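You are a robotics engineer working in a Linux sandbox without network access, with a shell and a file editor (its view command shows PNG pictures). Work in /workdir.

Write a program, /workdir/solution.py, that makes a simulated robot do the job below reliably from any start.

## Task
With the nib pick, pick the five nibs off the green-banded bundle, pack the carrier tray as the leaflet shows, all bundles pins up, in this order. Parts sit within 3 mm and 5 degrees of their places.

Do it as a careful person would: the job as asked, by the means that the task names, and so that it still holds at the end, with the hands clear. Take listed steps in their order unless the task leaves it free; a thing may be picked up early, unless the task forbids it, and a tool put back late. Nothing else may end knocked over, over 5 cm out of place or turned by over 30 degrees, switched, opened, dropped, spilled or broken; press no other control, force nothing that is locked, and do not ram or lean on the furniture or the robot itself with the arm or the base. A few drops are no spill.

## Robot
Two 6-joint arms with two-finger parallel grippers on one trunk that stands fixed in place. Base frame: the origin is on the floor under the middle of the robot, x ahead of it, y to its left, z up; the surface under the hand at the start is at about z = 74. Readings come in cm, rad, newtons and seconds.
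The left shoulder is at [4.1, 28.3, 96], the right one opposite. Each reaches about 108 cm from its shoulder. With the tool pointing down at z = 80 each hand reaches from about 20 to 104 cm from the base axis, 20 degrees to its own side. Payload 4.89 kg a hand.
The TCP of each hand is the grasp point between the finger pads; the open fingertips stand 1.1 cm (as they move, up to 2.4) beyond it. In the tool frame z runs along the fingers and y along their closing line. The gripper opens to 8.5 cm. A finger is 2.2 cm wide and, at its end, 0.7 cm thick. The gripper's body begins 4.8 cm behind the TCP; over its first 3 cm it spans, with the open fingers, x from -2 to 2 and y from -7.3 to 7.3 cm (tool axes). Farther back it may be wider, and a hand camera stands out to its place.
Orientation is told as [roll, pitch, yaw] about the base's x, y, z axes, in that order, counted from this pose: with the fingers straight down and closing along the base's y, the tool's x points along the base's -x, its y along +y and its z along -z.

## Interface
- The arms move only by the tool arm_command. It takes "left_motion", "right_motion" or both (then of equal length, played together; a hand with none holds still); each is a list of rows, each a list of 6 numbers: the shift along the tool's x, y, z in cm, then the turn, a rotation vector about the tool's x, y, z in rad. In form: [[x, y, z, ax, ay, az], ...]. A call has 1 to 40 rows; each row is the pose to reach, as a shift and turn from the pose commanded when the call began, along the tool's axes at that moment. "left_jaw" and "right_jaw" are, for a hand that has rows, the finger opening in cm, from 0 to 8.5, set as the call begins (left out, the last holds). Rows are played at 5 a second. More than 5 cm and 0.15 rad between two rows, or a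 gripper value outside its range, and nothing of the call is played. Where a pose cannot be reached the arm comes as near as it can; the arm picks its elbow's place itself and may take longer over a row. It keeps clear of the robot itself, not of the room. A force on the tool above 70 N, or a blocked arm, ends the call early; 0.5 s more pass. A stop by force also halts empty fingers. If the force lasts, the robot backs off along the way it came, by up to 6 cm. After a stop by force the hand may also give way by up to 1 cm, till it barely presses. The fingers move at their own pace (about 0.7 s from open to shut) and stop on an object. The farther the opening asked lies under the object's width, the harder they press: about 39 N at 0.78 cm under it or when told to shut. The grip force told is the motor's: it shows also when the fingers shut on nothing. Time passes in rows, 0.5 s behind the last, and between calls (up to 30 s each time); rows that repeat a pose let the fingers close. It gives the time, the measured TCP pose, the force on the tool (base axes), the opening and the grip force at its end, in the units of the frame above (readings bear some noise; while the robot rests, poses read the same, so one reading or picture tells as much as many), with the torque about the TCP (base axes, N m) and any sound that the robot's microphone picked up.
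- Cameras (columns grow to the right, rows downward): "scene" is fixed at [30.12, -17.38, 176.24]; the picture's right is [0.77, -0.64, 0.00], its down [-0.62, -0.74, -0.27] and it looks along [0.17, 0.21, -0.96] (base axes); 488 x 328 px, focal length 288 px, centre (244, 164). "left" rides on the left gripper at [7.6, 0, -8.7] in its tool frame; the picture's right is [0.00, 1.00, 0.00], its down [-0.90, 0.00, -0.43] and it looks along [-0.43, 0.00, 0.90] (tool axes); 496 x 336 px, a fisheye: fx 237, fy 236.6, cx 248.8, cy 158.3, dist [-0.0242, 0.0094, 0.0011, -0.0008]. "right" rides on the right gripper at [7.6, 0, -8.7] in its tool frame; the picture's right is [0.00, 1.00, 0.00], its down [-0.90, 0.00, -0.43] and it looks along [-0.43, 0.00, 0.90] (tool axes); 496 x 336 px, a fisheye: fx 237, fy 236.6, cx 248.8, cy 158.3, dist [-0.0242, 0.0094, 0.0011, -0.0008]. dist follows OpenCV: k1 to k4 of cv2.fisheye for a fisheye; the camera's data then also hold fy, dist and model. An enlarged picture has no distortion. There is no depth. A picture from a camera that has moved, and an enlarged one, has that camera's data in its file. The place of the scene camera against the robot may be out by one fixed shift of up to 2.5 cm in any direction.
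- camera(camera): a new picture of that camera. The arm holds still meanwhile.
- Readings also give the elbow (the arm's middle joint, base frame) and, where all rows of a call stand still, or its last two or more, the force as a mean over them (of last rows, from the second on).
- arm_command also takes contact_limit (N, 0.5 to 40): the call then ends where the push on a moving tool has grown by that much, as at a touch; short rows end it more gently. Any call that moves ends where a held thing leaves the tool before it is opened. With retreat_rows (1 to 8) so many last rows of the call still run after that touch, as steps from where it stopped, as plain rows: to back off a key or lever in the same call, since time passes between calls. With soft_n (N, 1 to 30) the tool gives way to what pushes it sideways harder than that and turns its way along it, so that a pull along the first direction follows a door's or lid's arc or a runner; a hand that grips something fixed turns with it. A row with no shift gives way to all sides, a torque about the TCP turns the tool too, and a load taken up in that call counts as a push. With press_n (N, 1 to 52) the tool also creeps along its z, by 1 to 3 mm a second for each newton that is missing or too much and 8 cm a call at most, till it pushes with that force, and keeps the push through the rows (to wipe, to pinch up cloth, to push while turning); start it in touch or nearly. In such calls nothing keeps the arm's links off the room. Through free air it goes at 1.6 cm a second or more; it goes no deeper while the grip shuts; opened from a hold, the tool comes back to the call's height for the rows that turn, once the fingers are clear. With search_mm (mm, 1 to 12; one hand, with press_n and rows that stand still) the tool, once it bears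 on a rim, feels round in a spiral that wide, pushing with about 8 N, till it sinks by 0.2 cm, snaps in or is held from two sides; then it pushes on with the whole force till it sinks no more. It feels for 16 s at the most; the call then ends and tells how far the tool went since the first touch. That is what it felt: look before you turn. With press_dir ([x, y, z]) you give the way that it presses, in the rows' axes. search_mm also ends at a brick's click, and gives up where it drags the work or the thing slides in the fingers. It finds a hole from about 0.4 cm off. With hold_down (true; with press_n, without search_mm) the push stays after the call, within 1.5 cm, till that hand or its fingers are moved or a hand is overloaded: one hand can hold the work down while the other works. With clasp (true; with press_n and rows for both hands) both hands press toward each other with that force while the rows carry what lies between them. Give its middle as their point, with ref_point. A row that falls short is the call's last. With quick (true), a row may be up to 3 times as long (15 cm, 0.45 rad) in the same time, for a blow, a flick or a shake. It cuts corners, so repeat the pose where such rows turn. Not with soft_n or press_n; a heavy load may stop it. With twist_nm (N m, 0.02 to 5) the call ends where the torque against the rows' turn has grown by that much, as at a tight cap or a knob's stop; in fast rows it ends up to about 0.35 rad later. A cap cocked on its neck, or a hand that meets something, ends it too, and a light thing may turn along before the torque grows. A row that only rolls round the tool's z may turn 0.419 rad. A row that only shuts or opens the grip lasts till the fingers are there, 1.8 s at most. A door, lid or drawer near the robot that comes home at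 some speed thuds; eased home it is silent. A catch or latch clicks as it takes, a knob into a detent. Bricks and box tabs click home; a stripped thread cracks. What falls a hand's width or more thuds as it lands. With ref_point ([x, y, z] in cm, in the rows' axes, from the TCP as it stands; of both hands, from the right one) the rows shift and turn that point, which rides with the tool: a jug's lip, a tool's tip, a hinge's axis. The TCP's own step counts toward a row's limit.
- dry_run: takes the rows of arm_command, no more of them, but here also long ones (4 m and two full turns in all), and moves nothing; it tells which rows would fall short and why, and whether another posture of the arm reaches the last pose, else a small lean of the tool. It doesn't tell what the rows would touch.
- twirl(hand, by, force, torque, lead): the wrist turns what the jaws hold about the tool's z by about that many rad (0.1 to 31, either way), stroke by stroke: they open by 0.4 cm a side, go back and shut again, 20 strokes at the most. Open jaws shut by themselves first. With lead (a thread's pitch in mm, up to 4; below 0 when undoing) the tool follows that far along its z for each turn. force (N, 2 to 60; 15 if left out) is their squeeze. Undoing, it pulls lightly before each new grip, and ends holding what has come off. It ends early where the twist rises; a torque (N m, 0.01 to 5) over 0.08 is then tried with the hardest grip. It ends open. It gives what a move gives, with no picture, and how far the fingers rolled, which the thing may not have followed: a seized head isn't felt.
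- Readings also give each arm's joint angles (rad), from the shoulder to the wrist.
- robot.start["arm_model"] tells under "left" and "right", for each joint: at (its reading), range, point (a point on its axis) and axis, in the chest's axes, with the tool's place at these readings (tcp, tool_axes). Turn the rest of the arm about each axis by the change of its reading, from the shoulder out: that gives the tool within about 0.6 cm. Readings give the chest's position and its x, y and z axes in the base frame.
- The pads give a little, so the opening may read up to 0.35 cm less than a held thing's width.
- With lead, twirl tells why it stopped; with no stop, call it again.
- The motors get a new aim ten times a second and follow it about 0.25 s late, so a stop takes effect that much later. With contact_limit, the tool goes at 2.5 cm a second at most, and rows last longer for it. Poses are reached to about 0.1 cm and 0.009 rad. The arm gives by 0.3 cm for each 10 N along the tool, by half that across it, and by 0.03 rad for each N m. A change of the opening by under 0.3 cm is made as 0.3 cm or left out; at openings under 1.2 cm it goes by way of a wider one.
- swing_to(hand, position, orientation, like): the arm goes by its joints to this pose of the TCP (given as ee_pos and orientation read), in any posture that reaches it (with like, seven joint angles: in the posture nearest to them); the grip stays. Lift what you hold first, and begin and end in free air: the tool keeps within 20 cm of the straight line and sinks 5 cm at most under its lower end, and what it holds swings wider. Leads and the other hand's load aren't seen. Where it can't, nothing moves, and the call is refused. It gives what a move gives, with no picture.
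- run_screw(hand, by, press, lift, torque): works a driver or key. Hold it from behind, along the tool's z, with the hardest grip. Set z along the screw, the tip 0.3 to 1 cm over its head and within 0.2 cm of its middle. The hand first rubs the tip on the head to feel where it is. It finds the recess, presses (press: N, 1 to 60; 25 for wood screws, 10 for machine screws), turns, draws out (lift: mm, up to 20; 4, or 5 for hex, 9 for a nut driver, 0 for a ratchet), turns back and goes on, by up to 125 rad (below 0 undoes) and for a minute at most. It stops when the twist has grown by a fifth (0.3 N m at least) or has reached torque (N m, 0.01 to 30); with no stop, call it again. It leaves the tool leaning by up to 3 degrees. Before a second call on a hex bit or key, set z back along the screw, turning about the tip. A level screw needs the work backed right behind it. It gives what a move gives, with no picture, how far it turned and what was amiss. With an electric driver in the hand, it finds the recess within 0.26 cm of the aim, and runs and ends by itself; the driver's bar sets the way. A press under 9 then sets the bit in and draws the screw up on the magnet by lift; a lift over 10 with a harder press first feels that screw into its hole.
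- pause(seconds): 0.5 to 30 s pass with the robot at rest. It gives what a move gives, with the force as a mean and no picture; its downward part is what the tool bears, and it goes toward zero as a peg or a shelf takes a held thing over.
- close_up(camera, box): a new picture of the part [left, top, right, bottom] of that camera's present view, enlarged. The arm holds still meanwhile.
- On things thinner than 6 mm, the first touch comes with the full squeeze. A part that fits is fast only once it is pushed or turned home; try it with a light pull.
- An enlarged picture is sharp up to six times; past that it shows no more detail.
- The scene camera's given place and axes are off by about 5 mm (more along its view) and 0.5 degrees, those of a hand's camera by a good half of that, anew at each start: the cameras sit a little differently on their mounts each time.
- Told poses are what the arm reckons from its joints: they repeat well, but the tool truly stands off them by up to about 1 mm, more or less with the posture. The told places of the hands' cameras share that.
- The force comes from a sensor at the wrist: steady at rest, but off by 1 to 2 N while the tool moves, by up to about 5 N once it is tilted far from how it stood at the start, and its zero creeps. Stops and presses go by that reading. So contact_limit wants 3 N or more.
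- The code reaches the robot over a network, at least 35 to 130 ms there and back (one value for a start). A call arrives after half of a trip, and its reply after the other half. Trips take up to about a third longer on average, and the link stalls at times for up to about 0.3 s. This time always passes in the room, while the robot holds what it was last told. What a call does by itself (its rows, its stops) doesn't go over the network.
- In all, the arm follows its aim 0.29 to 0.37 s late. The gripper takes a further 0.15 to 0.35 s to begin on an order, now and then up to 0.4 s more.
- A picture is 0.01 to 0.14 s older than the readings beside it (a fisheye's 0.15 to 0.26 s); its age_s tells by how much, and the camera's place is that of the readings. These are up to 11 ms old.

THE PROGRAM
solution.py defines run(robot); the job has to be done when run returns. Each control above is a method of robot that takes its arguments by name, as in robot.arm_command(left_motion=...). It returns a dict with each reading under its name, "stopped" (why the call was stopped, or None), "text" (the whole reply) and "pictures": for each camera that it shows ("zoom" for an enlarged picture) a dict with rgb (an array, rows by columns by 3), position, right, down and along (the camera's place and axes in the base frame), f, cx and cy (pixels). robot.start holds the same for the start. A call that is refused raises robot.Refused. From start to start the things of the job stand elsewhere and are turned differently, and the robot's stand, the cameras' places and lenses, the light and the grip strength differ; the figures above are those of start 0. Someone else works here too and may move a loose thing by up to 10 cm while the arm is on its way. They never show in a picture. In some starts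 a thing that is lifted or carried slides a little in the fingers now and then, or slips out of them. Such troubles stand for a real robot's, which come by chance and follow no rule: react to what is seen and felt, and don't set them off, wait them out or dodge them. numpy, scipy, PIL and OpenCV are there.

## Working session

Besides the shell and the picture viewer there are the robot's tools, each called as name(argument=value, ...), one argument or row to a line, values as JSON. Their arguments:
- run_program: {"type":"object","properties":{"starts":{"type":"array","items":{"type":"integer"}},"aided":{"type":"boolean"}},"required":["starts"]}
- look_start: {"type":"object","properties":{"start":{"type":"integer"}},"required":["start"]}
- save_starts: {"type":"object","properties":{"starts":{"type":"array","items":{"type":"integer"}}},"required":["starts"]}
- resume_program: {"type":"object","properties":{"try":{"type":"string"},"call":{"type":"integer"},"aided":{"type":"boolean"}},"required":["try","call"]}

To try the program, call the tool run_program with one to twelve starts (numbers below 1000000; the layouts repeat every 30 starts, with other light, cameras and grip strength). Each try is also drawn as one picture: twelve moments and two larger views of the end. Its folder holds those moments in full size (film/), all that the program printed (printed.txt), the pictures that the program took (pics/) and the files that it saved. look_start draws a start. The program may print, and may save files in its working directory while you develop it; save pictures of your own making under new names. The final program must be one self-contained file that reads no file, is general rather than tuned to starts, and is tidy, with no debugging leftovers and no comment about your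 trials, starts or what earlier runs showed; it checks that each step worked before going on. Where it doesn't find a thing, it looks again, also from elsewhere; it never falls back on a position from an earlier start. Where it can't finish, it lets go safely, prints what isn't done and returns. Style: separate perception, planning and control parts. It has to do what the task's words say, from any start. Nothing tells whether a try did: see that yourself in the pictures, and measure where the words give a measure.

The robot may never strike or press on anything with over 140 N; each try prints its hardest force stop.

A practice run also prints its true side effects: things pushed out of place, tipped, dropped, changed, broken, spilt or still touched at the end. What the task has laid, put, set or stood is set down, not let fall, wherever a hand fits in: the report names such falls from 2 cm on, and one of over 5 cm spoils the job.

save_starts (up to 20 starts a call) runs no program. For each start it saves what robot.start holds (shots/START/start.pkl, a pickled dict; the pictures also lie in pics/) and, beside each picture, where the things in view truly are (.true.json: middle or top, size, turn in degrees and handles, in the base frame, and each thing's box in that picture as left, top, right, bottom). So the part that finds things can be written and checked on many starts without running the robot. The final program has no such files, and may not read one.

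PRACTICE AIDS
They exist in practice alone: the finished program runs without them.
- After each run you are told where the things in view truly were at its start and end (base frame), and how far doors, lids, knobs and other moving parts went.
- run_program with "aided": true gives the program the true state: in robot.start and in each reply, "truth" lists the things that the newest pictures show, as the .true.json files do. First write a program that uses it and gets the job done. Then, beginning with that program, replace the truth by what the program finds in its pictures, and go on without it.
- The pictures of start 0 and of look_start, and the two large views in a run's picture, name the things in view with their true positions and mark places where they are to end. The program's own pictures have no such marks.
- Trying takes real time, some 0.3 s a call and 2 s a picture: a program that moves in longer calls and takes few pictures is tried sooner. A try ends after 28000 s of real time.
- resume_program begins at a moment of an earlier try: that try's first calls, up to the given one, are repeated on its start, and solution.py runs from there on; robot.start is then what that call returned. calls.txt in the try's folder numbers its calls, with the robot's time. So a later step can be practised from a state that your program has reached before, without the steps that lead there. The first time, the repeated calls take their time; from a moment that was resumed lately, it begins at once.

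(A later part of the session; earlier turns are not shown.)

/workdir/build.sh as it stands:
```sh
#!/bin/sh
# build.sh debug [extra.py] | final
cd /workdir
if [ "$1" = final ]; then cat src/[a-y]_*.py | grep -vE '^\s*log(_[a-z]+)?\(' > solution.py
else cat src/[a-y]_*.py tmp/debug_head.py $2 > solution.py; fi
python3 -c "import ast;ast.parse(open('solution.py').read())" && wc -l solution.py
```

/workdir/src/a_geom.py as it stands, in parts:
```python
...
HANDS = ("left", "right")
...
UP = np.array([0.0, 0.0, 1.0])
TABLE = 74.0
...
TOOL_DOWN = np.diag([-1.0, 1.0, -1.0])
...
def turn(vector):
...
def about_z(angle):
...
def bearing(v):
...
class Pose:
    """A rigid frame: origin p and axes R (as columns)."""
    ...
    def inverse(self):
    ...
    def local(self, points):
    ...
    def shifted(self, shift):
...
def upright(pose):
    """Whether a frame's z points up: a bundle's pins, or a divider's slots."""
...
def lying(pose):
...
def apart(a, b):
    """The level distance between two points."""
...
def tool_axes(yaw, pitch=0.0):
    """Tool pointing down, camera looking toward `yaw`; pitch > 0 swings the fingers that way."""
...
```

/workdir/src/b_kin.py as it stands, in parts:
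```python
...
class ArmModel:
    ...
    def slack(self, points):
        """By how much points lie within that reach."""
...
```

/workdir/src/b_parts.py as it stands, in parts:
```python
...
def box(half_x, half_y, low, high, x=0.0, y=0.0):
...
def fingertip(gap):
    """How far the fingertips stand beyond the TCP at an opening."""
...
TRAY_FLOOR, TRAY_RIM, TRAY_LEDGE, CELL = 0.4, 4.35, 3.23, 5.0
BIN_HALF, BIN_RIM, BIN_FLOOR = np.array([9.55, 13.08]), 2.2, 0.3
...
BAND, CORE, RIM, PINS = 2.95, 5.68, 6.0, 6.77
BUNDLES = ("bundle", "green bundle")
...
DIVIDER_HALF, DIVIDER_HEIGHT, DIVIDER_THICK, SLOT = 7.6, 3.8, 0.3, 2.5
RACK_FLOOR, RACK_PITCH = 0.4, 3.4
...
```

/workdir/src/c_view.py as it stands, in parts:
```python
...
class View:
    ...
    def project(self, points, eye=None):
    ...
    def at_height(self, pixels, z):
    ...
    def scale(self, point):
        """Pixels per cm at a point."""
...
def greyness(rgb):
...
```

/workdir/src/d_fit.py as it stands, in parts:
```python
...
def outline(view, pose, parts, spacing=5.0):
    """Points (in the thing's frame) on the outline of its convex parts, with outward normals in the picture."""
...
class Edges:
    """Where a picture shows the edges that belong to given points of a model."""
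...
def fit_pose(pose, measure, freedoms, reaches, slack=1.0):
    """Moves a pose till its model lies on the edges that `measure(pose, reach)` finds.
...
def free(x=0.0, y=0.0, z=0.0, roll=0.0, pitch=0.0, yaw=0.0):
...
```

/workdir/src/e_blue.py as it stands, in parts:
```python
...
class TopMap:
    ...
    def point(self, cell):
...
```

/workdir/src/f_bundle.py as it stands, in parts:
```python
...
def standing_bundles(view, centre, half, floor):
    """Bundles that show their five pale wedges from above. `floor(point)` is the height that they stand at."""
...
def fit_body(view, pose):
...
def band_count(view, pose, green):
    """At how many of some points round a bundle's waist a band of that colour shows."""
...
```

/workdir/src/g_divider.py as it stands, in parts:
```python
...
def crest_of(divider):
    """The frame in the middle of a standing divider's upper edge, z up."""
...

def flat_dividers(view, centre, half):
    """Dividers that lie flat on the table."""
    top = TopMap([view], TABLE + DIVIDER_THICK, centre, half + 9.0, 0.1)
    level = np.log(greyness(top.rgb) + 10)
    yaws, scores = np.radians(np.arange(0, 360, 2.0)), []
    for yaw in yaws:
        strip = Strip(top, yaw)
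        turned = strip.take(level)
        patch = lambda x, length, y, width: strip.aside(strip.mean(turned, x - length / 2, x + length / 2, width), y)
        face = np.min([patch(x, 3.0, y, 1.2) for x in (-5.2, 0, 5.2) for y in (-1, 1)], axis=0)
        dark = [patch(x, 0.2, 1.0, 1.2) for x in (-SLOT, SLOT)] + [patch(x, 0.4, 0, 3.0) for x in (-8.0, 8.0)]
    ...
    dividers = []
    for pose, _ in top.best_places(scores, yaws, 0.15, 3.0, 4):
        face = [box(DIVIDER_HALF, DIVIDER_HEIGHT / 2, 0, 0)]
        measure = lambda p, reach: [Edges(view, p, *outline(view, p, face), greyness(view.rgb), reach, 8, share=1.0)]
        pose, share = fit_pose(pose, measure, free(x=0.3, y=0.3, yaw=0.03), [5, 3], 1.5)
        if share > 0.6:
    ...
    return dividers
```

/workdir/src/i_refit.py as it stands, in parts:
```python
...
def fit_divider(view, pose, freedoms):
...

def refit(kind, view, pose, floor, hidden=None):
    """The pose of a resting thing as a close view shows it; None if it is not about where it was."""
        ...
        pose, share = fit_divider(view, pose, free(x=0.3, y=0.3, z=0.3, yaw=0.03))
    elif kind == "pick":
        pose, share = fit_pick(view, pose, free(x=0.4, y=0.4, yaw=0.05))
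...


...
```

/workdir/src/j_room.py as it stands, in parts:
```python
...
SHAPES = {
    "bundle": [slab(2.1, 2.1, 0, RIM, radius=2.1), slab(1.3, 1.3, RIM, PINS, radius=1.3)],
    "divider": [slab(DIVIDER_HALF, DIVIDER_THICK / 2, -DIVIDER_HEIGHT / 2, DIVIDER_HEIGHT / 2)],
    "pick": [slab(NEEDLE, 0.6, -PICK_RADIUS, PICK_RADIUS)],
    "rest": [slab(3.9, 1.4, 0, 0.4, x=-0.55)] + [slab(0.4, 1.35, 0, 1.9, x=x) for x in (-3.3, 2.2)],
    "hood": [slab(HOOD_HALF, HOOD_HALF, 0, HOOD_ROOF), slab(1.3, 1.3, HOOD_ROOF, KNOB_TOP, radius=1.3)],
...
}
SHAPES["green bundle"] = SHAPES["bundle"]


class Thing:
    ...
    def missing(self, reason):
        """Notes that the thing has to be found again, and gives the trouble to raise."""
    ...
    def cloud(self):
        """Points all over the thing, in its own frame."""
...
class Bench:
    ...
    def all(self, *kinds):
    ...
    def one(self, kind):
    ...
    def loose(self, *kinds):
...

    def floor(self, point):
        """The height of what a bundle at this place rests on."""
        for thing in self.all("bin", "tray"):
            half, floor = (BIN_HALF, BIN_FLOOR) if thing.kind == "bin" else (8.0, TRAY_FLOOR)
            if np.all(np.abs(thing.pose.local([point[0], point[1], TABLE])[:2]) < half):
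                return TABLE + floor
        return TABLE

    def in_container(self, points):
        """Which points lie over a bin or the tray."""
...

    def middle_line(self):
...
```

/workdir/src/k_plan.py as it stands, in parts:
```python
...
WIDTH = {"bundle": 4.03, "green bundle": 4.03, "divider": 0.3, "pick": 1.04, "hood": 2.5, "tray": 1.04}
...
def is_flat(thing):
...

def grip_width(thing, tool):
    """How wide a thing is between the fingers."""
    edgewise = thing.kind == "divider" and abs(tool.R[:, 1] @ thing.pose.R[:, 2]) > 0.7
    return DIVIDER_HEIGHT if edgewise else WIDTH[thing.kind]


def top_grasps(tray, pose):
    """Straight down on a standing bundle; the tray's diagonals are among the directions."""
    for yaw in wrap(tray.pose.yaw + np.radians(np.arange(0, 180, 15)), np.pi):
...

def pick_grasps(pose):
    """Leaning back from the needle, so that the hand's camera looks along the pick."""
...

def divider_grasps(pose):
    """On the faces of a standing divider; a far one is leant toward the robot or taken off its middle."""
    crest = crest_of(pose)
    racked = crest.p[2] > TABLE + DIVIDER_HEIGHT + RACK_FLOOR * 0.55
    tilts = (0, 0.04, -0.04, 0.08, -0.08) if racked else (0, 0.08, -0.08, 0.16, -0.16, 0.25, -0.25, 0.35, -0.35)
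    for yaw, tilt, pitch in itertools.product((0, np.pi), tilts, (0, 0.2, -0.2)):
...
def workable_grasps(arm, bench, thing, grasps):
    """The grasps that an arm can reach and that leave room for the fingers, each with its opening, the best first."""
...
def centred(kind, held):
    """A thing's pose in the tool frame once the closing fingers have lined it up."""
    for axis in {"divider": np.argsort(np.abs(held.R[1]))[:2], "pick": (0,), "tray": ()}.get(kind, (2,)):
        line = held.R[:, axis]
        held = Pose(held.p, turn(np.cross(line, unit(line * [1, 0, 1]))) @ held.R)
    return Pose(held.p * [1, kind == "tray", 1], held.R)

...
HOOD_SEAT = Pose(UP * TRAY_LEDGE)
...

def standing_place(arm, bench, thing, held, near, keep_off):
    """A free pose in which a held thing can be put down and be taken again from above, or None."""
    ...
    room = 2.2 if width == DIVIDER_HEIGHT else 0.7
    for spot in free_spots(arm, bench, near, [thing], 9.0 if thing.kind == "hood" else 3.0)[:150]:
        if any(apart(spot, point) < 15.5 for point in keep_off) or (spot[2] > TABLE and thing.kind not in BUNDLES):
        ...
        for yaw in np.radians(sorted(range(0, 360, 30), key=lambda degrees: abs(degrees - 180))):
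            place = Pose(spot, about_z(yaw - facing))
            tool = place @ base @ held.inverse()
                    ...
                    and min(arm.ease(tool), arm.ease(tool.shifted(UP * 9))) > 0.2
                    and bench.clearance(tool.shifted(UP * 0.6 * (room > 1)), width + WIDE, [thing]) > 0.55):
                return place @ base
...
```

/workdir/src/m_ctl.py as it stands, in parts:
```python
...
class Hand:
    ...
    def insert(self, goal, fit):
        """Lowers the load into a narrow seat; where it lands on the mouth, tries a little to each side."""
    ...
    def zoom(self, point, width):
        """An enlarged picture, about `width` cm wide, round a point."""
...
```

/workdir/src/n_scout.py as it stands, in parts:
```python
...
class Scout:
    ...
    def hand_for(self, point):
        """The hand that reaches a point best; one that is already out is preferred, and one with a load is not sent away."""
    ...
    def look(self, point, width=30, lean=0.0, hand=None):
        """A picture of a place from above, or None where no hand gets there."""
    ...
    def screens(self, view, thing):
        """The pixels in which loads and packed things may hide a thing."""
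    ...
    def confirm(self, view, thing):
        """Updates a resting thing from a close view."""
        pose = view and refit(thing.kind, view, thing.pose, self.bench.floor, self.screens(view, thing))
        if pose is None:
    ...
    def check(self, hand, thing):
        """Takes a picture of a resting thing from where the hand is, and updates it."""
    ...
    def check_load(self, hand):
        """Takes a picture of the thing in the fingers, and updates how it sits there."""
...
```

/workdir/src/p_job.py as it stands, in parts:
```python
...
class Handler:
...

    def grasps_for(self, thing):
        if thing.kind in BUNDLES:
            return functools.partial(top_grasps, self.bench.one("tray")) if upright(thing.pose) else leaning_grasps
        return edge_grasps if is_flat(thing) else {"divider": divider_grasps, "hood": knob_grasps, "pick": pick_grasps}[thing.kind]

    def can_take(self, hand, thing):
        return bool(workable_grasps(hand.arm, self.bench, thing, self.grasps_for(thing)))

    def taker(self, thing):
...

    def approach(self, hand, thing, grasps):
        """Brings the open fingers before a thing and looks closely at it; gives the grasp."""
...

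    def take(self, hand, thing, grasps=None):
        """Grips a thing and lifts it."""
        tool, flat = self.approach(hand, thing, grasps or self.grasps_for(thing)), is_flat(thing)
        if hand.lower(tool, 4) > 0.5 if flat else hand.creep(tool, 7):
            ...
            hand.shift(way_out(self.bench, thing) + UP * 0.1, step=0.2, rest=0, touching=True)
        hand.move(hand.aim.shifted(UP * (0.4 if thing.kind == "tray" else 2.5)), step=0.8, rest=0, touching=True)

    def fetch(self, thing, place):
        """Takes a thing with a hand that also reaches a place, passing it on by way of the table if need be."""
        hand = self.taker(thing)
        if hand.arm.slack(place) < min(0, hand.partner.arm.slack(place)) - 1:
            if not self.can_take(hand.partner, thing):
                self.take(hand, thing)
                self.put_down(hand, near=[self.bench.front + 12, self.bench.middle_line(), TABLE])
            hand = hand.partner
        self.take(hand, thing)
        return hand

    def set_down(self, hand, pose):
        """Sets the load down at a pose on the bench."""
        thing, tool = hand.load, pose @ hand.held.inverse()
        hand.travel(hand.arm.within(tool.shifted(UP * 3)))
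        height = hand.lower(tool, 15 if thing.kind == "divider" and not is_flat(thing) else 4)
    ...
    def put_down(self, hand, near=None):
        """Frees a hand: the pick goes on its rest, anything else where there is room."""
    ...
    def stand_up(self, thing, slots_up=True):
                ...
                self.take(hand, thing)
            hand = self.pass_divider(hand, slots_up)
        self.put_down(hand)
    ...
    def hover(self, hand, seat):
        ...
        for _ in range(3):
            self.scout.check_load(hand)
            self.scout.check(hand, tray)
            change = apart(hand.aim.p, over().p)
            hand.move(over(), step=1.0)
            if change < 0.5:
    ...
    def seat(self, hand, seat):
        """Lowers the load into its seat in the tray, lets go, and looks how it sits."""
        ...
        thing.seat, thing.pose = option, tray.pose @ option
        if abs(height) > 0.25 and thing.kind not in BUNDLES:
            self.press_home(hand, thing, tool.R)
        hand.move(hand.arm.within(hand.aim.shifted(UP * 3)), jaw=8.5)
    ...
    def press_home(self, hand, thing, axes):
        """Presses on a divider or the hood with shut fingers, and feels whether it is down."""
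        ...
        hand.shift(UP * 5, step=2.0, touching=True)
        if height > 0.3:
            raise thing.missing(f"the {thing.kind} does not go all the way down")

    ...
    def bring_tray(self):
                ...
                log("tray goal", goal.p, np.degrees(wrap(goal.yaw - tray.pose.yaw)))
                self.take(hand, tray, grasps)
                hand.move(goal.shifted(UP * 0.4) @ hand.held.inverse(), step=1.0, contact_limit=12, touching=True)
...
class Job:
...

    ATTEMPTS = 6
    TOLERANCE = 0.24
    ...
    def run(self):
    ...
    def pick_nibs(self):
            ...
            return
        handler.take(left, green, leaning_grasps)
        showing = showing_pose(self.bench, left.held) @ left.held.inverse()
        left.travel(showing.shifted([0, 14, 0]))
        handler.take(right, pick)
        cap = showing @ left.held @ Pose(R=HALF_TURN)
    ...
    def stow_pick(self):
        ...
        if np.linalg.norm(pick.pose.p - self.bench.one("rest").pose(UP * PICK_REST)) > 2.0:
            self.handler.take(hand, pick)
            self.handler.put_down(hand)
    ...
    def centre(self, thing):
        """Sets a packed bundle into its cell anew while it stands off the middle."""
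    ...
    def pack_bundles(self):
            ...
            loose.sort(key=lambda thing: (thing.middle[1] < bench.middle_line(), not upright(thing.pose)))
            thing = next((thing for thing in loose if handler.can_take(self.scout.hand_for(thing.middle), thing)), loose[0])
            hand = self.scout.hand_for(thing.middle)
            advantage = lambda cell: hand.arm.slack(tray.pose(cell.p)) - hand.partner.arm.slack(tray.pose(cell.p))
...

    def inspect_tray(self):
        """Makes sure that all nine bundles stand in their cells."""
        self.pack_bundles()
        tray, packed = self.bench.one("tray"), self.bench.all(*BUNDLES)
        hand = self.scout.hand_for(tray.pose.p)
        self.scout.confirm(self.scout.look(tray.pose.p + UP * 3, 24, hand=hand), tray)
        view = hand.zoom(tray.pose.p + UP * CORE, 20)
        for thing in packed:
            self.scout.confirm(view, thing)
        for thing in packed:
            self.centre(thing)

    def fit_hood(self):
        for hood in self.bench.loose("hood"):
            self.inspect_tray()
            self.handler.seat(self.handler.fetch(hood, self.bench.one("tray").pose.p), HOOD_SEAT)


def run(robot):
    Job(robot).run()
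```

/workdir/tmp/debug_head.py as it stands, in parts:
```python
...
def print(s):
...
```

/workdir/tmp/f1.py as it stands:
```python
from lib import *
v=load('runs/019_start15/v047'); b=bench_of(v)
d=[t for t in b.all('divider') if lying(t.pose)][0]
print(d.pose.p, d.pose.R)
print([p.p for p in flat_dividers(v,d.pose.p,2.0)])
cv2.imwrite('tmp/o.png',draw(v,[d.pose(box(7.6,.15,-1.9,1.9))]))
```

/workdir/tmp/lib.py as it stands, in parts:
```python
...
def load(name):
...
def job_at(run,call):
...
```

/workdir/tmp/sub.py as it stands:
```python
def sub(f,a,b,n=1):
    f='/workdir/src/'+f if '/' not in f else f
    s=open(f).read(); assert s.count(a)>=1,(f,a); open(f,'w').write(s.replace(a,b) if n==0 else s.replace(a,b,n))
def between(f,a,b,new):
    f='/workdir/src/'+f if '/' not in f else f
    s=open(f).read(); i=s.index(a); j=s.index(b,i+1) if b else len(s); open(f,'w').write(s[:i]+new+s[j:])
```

View /workdir/tmp/o.png

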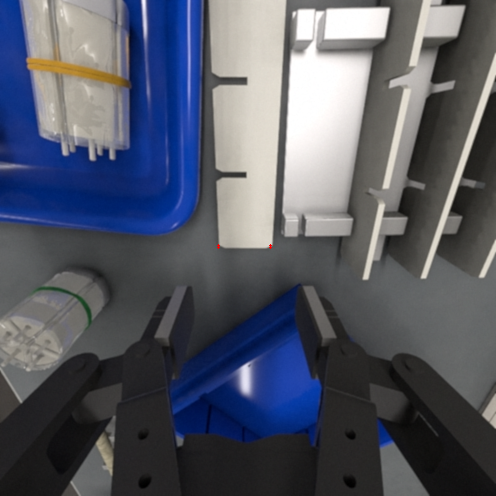

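```bash
cd /workdir && cat > tmp/ed1.py <<'E'
import sys; sys.path.insert(0,'tmp')
from sub import *
# flat divider: direct fit
sub('g_divider.py','''def flat_dividers(view, centre, half):''','''def fit_face(view, pose, doubt):
    """Fits the outline of a flat divider's upper face."""
    face = pose @ Pose(R=turn([np.sign(pose.R[2, 1]) * -np.pi / 2, 0, 0])) @ Pose(UP * DIVIDER_THICK / 2)
    measure = lambda p, reach: [Edges(view, p, *outline(view, p, [box(DIVIDER_HALF, DIVIDER_HEIGHT / 2, 0, 0)]),
                                      greyness(view.rgb), reach, 8, share=0.9)]
    fitted, share = fit_pose(face, measure, free(x=0.3, y=0.3, yaw=0.03), [max(5.0, doubt * view.scale(pose.p)), 3], 1.5)
    return fitted @ face.inverse() @ pose, share


def flat_dividers(view, centre, half):''')
between('g_divider.py','''        face = [box(DIVIDER_HALF, DIVIDER_HEIGHT / 2, 0, 0)]
''',None,'''        pose, share = fit_face(view, pose @ Pose(-UP * DIVIDER_THICK / 2, turn([-np.pi / 2, 0, 0])), 0.3)
        if share > 0.6:
            dividers.append(pose)
    return dividers
''')
between('i_refit.py','def refit(kind','    elif kind == "pick":','''def fit_standing(view, pose, floor):
    """Fits a divider on its edge; where it is about as high as it would stand, it is taken to stand."""
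    pose, share = fit_divider(view, pose, free(x=0.3, y=0.3, z=0.3, yaw=0.03))
    crest, height = crest_of(pose).p, floor(pose.p) + DIVIDER_HEIGHT
    if abs(crest[2] - height) > 0.6:
        return pose, share
    return fit_divider(view, pose.shifted(view.at_height(view.project(crest), height) - crest), free(x=0.3, y=0.3, yaw=0.03))


def refit(kind, view, pose, floor, hidden=None, seated=False):
    """The pose of a resting thing as a close view shows it; None if it is not about where it was."""
    former = pose
    if kind in BUNDLES and upright(pose):
        return next((found for found in standing_bundles(view, pose.p, 1.5, floor) if apart(found.p, pose.p) < 1.5), None)
    if kind in BUNDLES:
        pose, share = fit_body(view, pose)
        share *= band_count(view, pose, kind == "green bundle") > 2
    elif kind == "divider" and lying(pose):
        pose, share = fit_face(view, pose, 0.45)
        share *= share > 0.6
    elif kind == "divider":
        pose, share = fit_divider(view, pose, free(y=0.3, yaw=0.03)) if seated else fit_standing(view, pose, floor)
''')
sub('n_scout.py','self.bench.floor, self.screens(view, thing))','self.bench.floor, self.screens(view, thing), bool(thing.seat))')
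between('j_room.py','    def floor(self','    def in_container','''    def floor(self, point):
        """The height of what a thing at this place rests on."""
        for thing in self.all(*FLOORS):
            half, floor = FLOORS[thing.kind]
            if np.all(np.abs(thing.pose.local([point[0], point[1], TABLE])[:2]) < half):
                return TABLE + floor
        return TABLE

''')
sub('j_room.py','''SHAPES["green bundle"] = SHAPES["bundle"]
''','''SHAPES["green bundle"] = SHAPES["bundle"]
FLOORS = {"bin": (BIN_HALF, BIN_FLOOR), "tray": (8.0, TRAY_FLOOR), "rack": ((6.0, 5.8), RACK_FLOOR)}
''')
sub('k_plan.py','''def divider_grasps(pose):''','''def divider_grasps(bench, pose):''')
sub('k_plan.py','''    crest = crest_of(pose)
    racked = crest.p[2] > TABLE + DIVIDER_HEIGHT + RACK_FLOOR * 0.55
''','''    crest, racked = crest_of(pose), bench.floor(pose.p) > TABLE
''')
between('p_job.py','    def grasps_for','    def can_take','''    def grasps_for(self, thing):
        if thing.kind in BUNDLES:
            return functools.partial(top_grasps, self.bench.one("tray")) if upright(thing.pose) else leaning_grasps
        if thing.kind == "divider":
            return edge_grasps if is_flat(thing) else functools.partial(divider_grasps, self.bench)
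        return knob_grasps if thing.kind == "hood" else pick_grasps

''')
E
python3 tmp/ed1.py; cat >> tmp/f1.py <<'E'
for dx in (0,.3,-.3):
    p,s=fit_face(v,d.pose.shifted([dx,dx,0]),.45); print(p.p,s)
v=load('runs/019_start15/v047')
E
python3 tmp/f1.py; cat tmp/t3.py; tmp/brief.sh 019_start26 | tail -12 | cut -c1-400
```

```text
[73.468 14.617 74.15 ] [[ 0.025 -0.    -1.   ]
 [ 1.     0.     0.025]
 [ 0.    -1.     0.   ]]
[]
[73.543 14.545 74.15 ] 0.9565217391304348
[73.543 14.545 74.15 ] 0.9565217391304348
[73.543 14.545 74.15 ] 0.9565217391304348
# offline planning check on the true layouts
import sys,time,json; sys.path.insert(0,'tmp')
from lib import *
def true_bench(s):
    seen={}
    for f in glob.glob(f'shots/{s}/pics/*.true.json'):
        J=json.load(open(f))
        for t in (J if isinstance(J,list) else J['things']): seen[(t['name'],tuple(t['centre']))]=t
    b=Bench(); T=list(seen.values()); pk=np.array([t for t in T if t['name']=='nib pick'][0]['centre'])
    for t in T:
        c=np.array(t['centre']); a=np.radians(t['yaw']); n=t['name']
        if 'bundle' in n:
            h=heading(a); b.add('green bundle' if 'green' in n else 'bundle', Pose(c-UP*3.39,about_z(a)) if t['tilt']==0 else Pose(c-h*3.39,np.column_stack([UP,np.cross(h,UP),h])))
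        elif 'divider' in n: b.add('divider',Pose(c,about_z(a)@turn([np.radians(t['tilt']),0,0])))
        elif 'pick' in n: b.add('pick',Pose(c,about_z(np.pi/2))); b.add('rest',Pose([*c[:2],74],about_z(np.pi/2)))
        else: b.add('tray' if 'tray' in n else 'hood',Pose([*c[:2],74],about_z(a)))
    for sg in (1,-1):
        C=np.array([t.middle for t in b.all('bundle') if (t.middle[1]-pk[1])*sg>0]); m=C.mean(0); d=C[C[:,1]>m[1]].mean(0)-m
        b.add('bin',Pose([*m[:2],74],about_z(bearing(d)-np.pi/2)))
    b.add('rack',Pose([pk[0]+24,pk[1]+30.2,74]))
    ys=np.arange(-70,70,.3); b.backdrop=(ys,np.where((ys>pk[1]-15)&(ys<pk[1]+27),pk[0]+38,500.)); b.front=pk[0]-6
    return b,pk
if __name__=='__main__':
  A=models(0); print(A['left'].stretch)
  for s in range(30):
    t0=time.time(); b,pk=true_bench(s); tray=b.one('tray'); g=b.one('green bundle'); o=[]
    o.append(len(workable_grasps(A['left'],b,g,leaning_grasps))); o.append(len(workable_grasps(A['right'],b,b.one('pick'),pick_grasps)))
    sl=tray_slack(A,b,tray.pose); mv=''
    if sl<0:
        goal=next(tray_moves(A,b,[g]),None); mv=None if goal is None else ((goal.p-tray.pose.p)[:2].tolist(),round(np.degrees(wrap(goal.yaw-tray.pose.yaw))),[len(workable_grasps(A[h],b,tray,wall_grasps)) for h in HANDS])
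    dv=[]
    for d in b.all('divider'):
        G=[] if lying(d.pose) else workable_grasps(A['left'],b,d,divider_grasps); dv.append(round(float(np.degrees(np.arccos(min(1,-G[0][0].R[2,2]))))) if G else None)
    bn=[len(workable_grasps(A['left' if t.middle[1]>pk[1] else 'right'],b,t,functools.partial(top_grasps,tray) if upright(t.pose) else leaning_grasps)) for t in b.all('bundle')]
    G=workable_grasps(A['right'],b,b.one('hood'),knob_grasps)
    print(s,o,round(sl,1),mv,dv,bn,round(float(np.degrees(np.arccos(min(1,-G[0][0].R[2,2]))))) if G else None,round(time.time()-t0,1))
[1086 c502 v116] at persist:2211 > pack_bundles:2322 > pack_bundle:2297 > stand_up:2023 > take:1966 > approach:1953 
[1102 c505 v117] Could not yet pack the eight other bundles: the right hand has no way to grasp the bundle. 
[1102 c505 v117] at persist:2211 > pack_bundles:2322 > pack_bundle:2297 > stand_up:2023 > take:1966 > approach:1953 
[1113 c507 v118] Could not yet pack the eight other bundles: the right hand has no way to grasp the bundle. 
[1113 c507 v118] at persist:2211 > pack_bundles:2322 > pack_bundle:2297 > stand_up:2023 > take:1966 > approach:1953 
[1122 c509 v119] Could not yet pack the eight other bundles: the right hand has no way to grasp the bundle. 
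[1122 c509 v119] at persist:2211 > pack_bundles:2322 > pack_bundle:2297 > stand_up:2023 > take:1966 > approach:1953 
[1130 c511 v120] Could not yet pack the eight other bundles: the right hand has no way to grasp the bundle. 
[1130 c511 v120] at persist:2211 > pack_bundles:2322 > pack_bundle:2297 > stand_up:2023 > take:1966 > approach:1953 
[1140 c513 v121] Could not yet pack the eight other bundles: the right hand has no way to grasp the bundle. 
[1140 c513 v121] at persist:2211 > pack_bundles:2322 > pack_bundle:2297 > stand_up:2023 > take:1966 > approach:1953 
[1152 c514 v121] Not done: pack the eight other bundles; fit the hood 
```

```bash
cd /workdir && cat > tmp/ed2.py <<'E'
import sys; sys.path.insert(0,'tmp')
from sub import *
between('k_plan.py','def grip_width','def top_grasps','''def grip_width(thing, tool):
    """How wide a thing is between the fingers."""
    if abs(tool.R[:, 1] @ thing.pose.R[:, 2]) > 0.7:
        return DIVIDER_HEIGHT if thing.kind == "divider" else PINS
    return WIDTH[thing.kind]


''')
sub('k_plan.py','def pick_grasps','''def shifting_grasps(pose):
    """Straight down on a lying bundle that is hemmed in: across it anywhere along its length, or end to end."""
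    ways = [(along, 0.0, WIDTH["bundle"]) for along in (3.0, 1.8, 4.2, 0.8, 5.2, 0.0)] + [(PINS / 2, np.pi / 2, PINS)]
    for (along, swing, width), depth, flip in itertools.product(ways, (1.0, 0.5), (0, np.pi)):
        tips = Pose(pose(UP * along) - UP * depth, tool_axes(bearing(pose.R[:, 2]) + swing + flip))
        yield abs(along - 3) / 3 + swing / 3 - depth, tips @ Pose(-UP * fingertip(width))


def pick_grasps''')
sub('k_plan.py','''    """A thing's pose in the tool frame once the closing fingers have lined it up."""
''','''    """A thing's pose in the tool frame once the closing fingers have lined it up."""
    if kind == "tray" or kind in BUNDLES and abs(held.R[1, 2]) > 0.7:
        return held
''')
sub('k_plan.py','''{"divider": np.argsort(np.abs(held.R[1]))[:2], "pick": (0,), "tray": ()}''','''{"divider": np.argsort(np.abs(held.R[1]))[:2], "pick": (0,)}''')
sub('k_plan.py','''Pose(held.p * [1, kind == "tray", 1], held.R)''','''Pose(held.p * [1, 0, 1], held.R)''')
between('k_plan.py','def standing_place','    for spot in free_spots','''def resting_pose(thing, held):
    """How a held thing can rest on a level floor at the origin, turned so that the side to take it from looks along x."""
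    base = Pose()
    if thing.kind in BUNDLES and abs(held.R[2, 2]) < 0.3:
        return Pose([-BAND, 0, 2.0], about_z(-bearing(TOOL_DOWN @ held.R[:, 2])) @ TOOL_DOWN @ held.R)
    if thing.kind == "divider":
        upward = int(np.abs(held.R[2]).argmax())
        side = -np.sign(held.R[2, upward])
        base = Pose(UP * thing.shape[0].half[upward], turn([side * np.pi / 2 if upward == 1 else (side < 0) * np.pi, 0, 0]))
    return Pose(R=about_z(-bearing(base.R @ held.R.T @ [-0.3, 0, -1]))) @ base


def free_place(arm, bench, thing, held, near, keep_off):
    """A pose in which a held thing can be put down with room to take it again, or None."""
    base, width = resting_pose(thing, held), grip_width(thing, thing.pose @ held.inverse())
    body, room = base(thing.cloud()), 2.2 if lying(base) else 0.7
''')
sub('k_plan.py','Pose(spot, about_z(yaw - facing))','Pose(spot, about_z(yaw))')
sub('k_plan.py','tool.shifted(UP * 0.6 * (room > 1))','tool.shifted(UP * 0.6 * (width == DIVIDER_HEIGHT))')
sub('p_job.py','standing_place(','free_place(')
between('p_job.py','    def can_take','    def approach','''    def can_take(self, hand, thing, grasps=None):
        return bool(workable_grasps(hand.arm, self.bench, thing, grasps or self.grasps_for(thing)))

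    def taker(self, thing, grasps=None):
        """The hand to take a thing with, or None where neither can."""
        first = self.scout.hand_for(thing.middle)
        return next((hand for hand in (first, first.partner) if self.can_take(hand, thing, grasps)), None)

''')
between('p_job.py','    def take(self','        tool, flat','''    def take(self, thing, hand=None, grasps=None):
        """Grips a thing and lifts it; gives the hand that holds it."""
        hand = hand or self.taker(thing, grasps) or self.scout.hand_for(thing.middle)
''')
sub('p_job.py','''step=0.8, rest=0, touching=True)

    def fetch''','''step=0.8, rest=0, touching=True)
        return hand

    def fetch''')
between('p_job.py','        hand = self.taker(thing)\n        if hand.arm.slack','    def set_down','''        hand = self.taker(thing)
        if hand and hand.arm.slack(place) < min(0, hand.partner.arm.slack(place)) - 1:
            hand = hand.partner
            if not self.can_take(hand, thing):
                self.bring_near(thing)
        return self.take(thing, hand)

    def bring_near(self, thing):
        """Moves a thing to a free place that both hands reach."""
        hand = self.take(thing, grasps=shifting_grasps if thing.kind in BUNDLES and lying(thing.pose) else None)
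        self.put_down(hand, near=[self.bench.front + 12, self.bench.middle_line(), TABLE])

''')
between('p_job.py','        hand = self.taker(thing)\n        self.take(hand, thing)\n        if thing.kind == "divider"','            hand = self.pass_divider','''        if thing.kind in BUNDLES and not self.taker(thing):
            self.bring_near(thing)
        hand = self.take(thing)
        if thing.kind == "divider":
            if not 5.0 < abs(hand.held.p[0]) < 7.2:
                self.put_down(hand)
                self.take(thing, hand)
''')
sub('p_job.py','self.take(hand, tray, grasps)','self.take(tray, hand, grasps)')
sub('p_job.py','''        handler.take(left, green, leaning_grasps)''','''        if not handler.can_take(left, green, leaning_grasps):
            handler.bring_near(green)
        handler.take(green, left, leaning_grasps)''')
sub('p_job.py','handler.take(right, pick)','handler.take(pick, right)')
sub('p_job.py','self.handler.take(hand, pick)','self.handler.take(pick, hand)')
sub('p_job.py','''            thing = next((thing for thing in loose if handler.can_take(self.scout.hand_for(thing.middle), thing)), loose[0])
''','''            ways = [(thing, None) for thing in loose] + [(thing, shifting_grasps) for thing in loose if lying(thing.pose)]
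            thing = next((thing for thing, grasps in ways if handler.taker(thing, grasps)), loose[0])
''')
# hood
sub('p_job.py','''            self.scout.check_load(hand)
            self.scout.check(hand, tray)
''','''            self.scout.check_load(hand)
            if thing.kind != "hood":
                self.scout.check(hand, tray)
''')
sub('p_job.py','''        if abs(height) > 0.25 and thing.kind not in BUNDLES:
''','''        if thing.kind == "hood":
            return self.press_home(hand, thing, tool.R)
        if thing.kind == "divider" and abs(height) > 0.25:
''')
sub('p_job.py','''        if height > 0.3:
            raise thing.missing(f"the {thing.kind} does not go all the way down")''','''        if abs(height + 0.1) > 0.45:
            raise thing.missing(f"the {thing.kind} does not sit at the height of its place")''')
sub('p_job.py','def inspect_tray(self):','def inspect_tray(self, hand):')
between('p_job.py','''        self.pack_bundles()
        tray, packed''','def run(robot)','''        tray, packed = self.bench.one("tray"), self.bench.all(*BUNDLES)
        self.scout.confirm(self.scout.look(tray.pose.p + UP * 3, 24, hand=hand), tray)
        view = hand.zoom(tray.pose.p + UP * CORE, 20)
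        for thing in packed:
            self.scout.confirm(view, thing)
        for thing in packed:
            self.centre(thing)

    def fit_hood(self):
        handler, tray = self.handler, self.bench.one("tray")
        for hood in self.bench.loose("hood"):
            self.pack_bundles()
            self.inspect_tray(handler.taker(hood) or self.scout.hand_for(tray.pose.p))
            handler.seat(handler.fetch(hood, tray.pose.p), HOOD_SEAT)


''')
sub('p_job.py','ATTEMPTS = 6','ATTEMPTS = 10')
E
python3 tmp/ed2.py; grep -n "pressed" runs/01[4-9]*/log.txt | cut -c1-80; grep -n "\.take(" src/*.py | grep -v strip
cat > tmp/f2.py <<'E'
from lib import *
job=job_at('019_start26',509); b=job.bench; H=job.handler
for t in b.loose('bundle'):
    t.lost=False
for t in b.loose('bundle'):
    print(t.middle, t.pose.R[:,2], [len(workable_grasps(job.hands[h].arm,b,t,g)) for h in HANDS for g in (H.grasps_for(t),shifting_grasps) if lying(t.pose)])
    if lying(t.pose) and not H.taker(t):
        h=H.taker(t,shifting_grasps); tool,op=workable_grasps(h.arm,b,t,shifting_grasps)[0]; held=centred(t.kind,tool.inverse()@t.pose); print(h.name,op,held.p)
        p=free_place(h.arm,b,t,held,np.array([b.front+12,b.middle_line(),TABLE]),[]); print(p.p,p.R)
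E
python3 tmp/f2.py
```

```text
runs/019_start0/log.txt:332:[1026 c491 v123] pressed 0.01
runs/019_start15/log.txt:108:[519 c251 v55] pressed 0.06
runs/019_start19/log.txt:90:[416 c201 v51] pressed -0.03
runs/019_start2/log.txt:341:[1025 c502 v128] pressed 0.07
runs/019_start26/log.txt:107:[446 c225 v56] pressed 0.04
runs/019_start26/log.txt:190:[661 c319 v73] pressed 0.03
src/p_job.py:65:        return self.take(thing, hand)
src/p_job.py:69:        hand = self.take(thing, grasps=shifting_grasps if thing.kind in BUNDLES and lying(thing.pose) else None)
src/p_job.py:108:        hand = self.take(thing)
src/p_job.py:112:                self.take(thing, hand)
src/p_job.py:197:                self.take(tray, hand, grasps)
src/p_job.py:342:        handler.take(green, left, leaning_grasps)
src/p_job.py:345:        handler.take(pick, right)
src/p_job.py:363:            self.handler.take(pick, hand)
[75.575 26.228 76.3  ] [ 0.248 -0.969  0.   ] [0, 4, 0, 0]
left 8.32 [0.    3.385 1.184]
[70.705 12.671 76.   ] [[ 0.    -0.5   -0.866]
 [ 0.     0.866 -0.5  ]
 [ 1.     0.     0.   ]]
[78.689 28.56  76.3  ] [-0.056 -0.998  0.   ] [0, 16, 0, 0]
left 5.58 [-0.8    0.     1.232]
[70.705 12.671 76.   ] [[ 0.    -0.5   -0.866]
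 [ 0.     0.866 -0.5  ]
 [ 1.     0.     0.   ]]
```

```bash
cd /workdir && ./build.sh debug && python3 tmp/lint.py | head; cp solution.py tmp/solution_020.py
```

```text
2465 solution.py
unused local depth in gripper_solids 232
unused local side in gripper_solids 232
unused local index in outline 392
unused local tangents in profiles 417
unused local lines in profiles 417
unused local widest in fit_blue 609
unused local pose in misses 626
unused local facing in skin 709
unused local along in crest_sides 868
unused local foot in crest_ends 875
```

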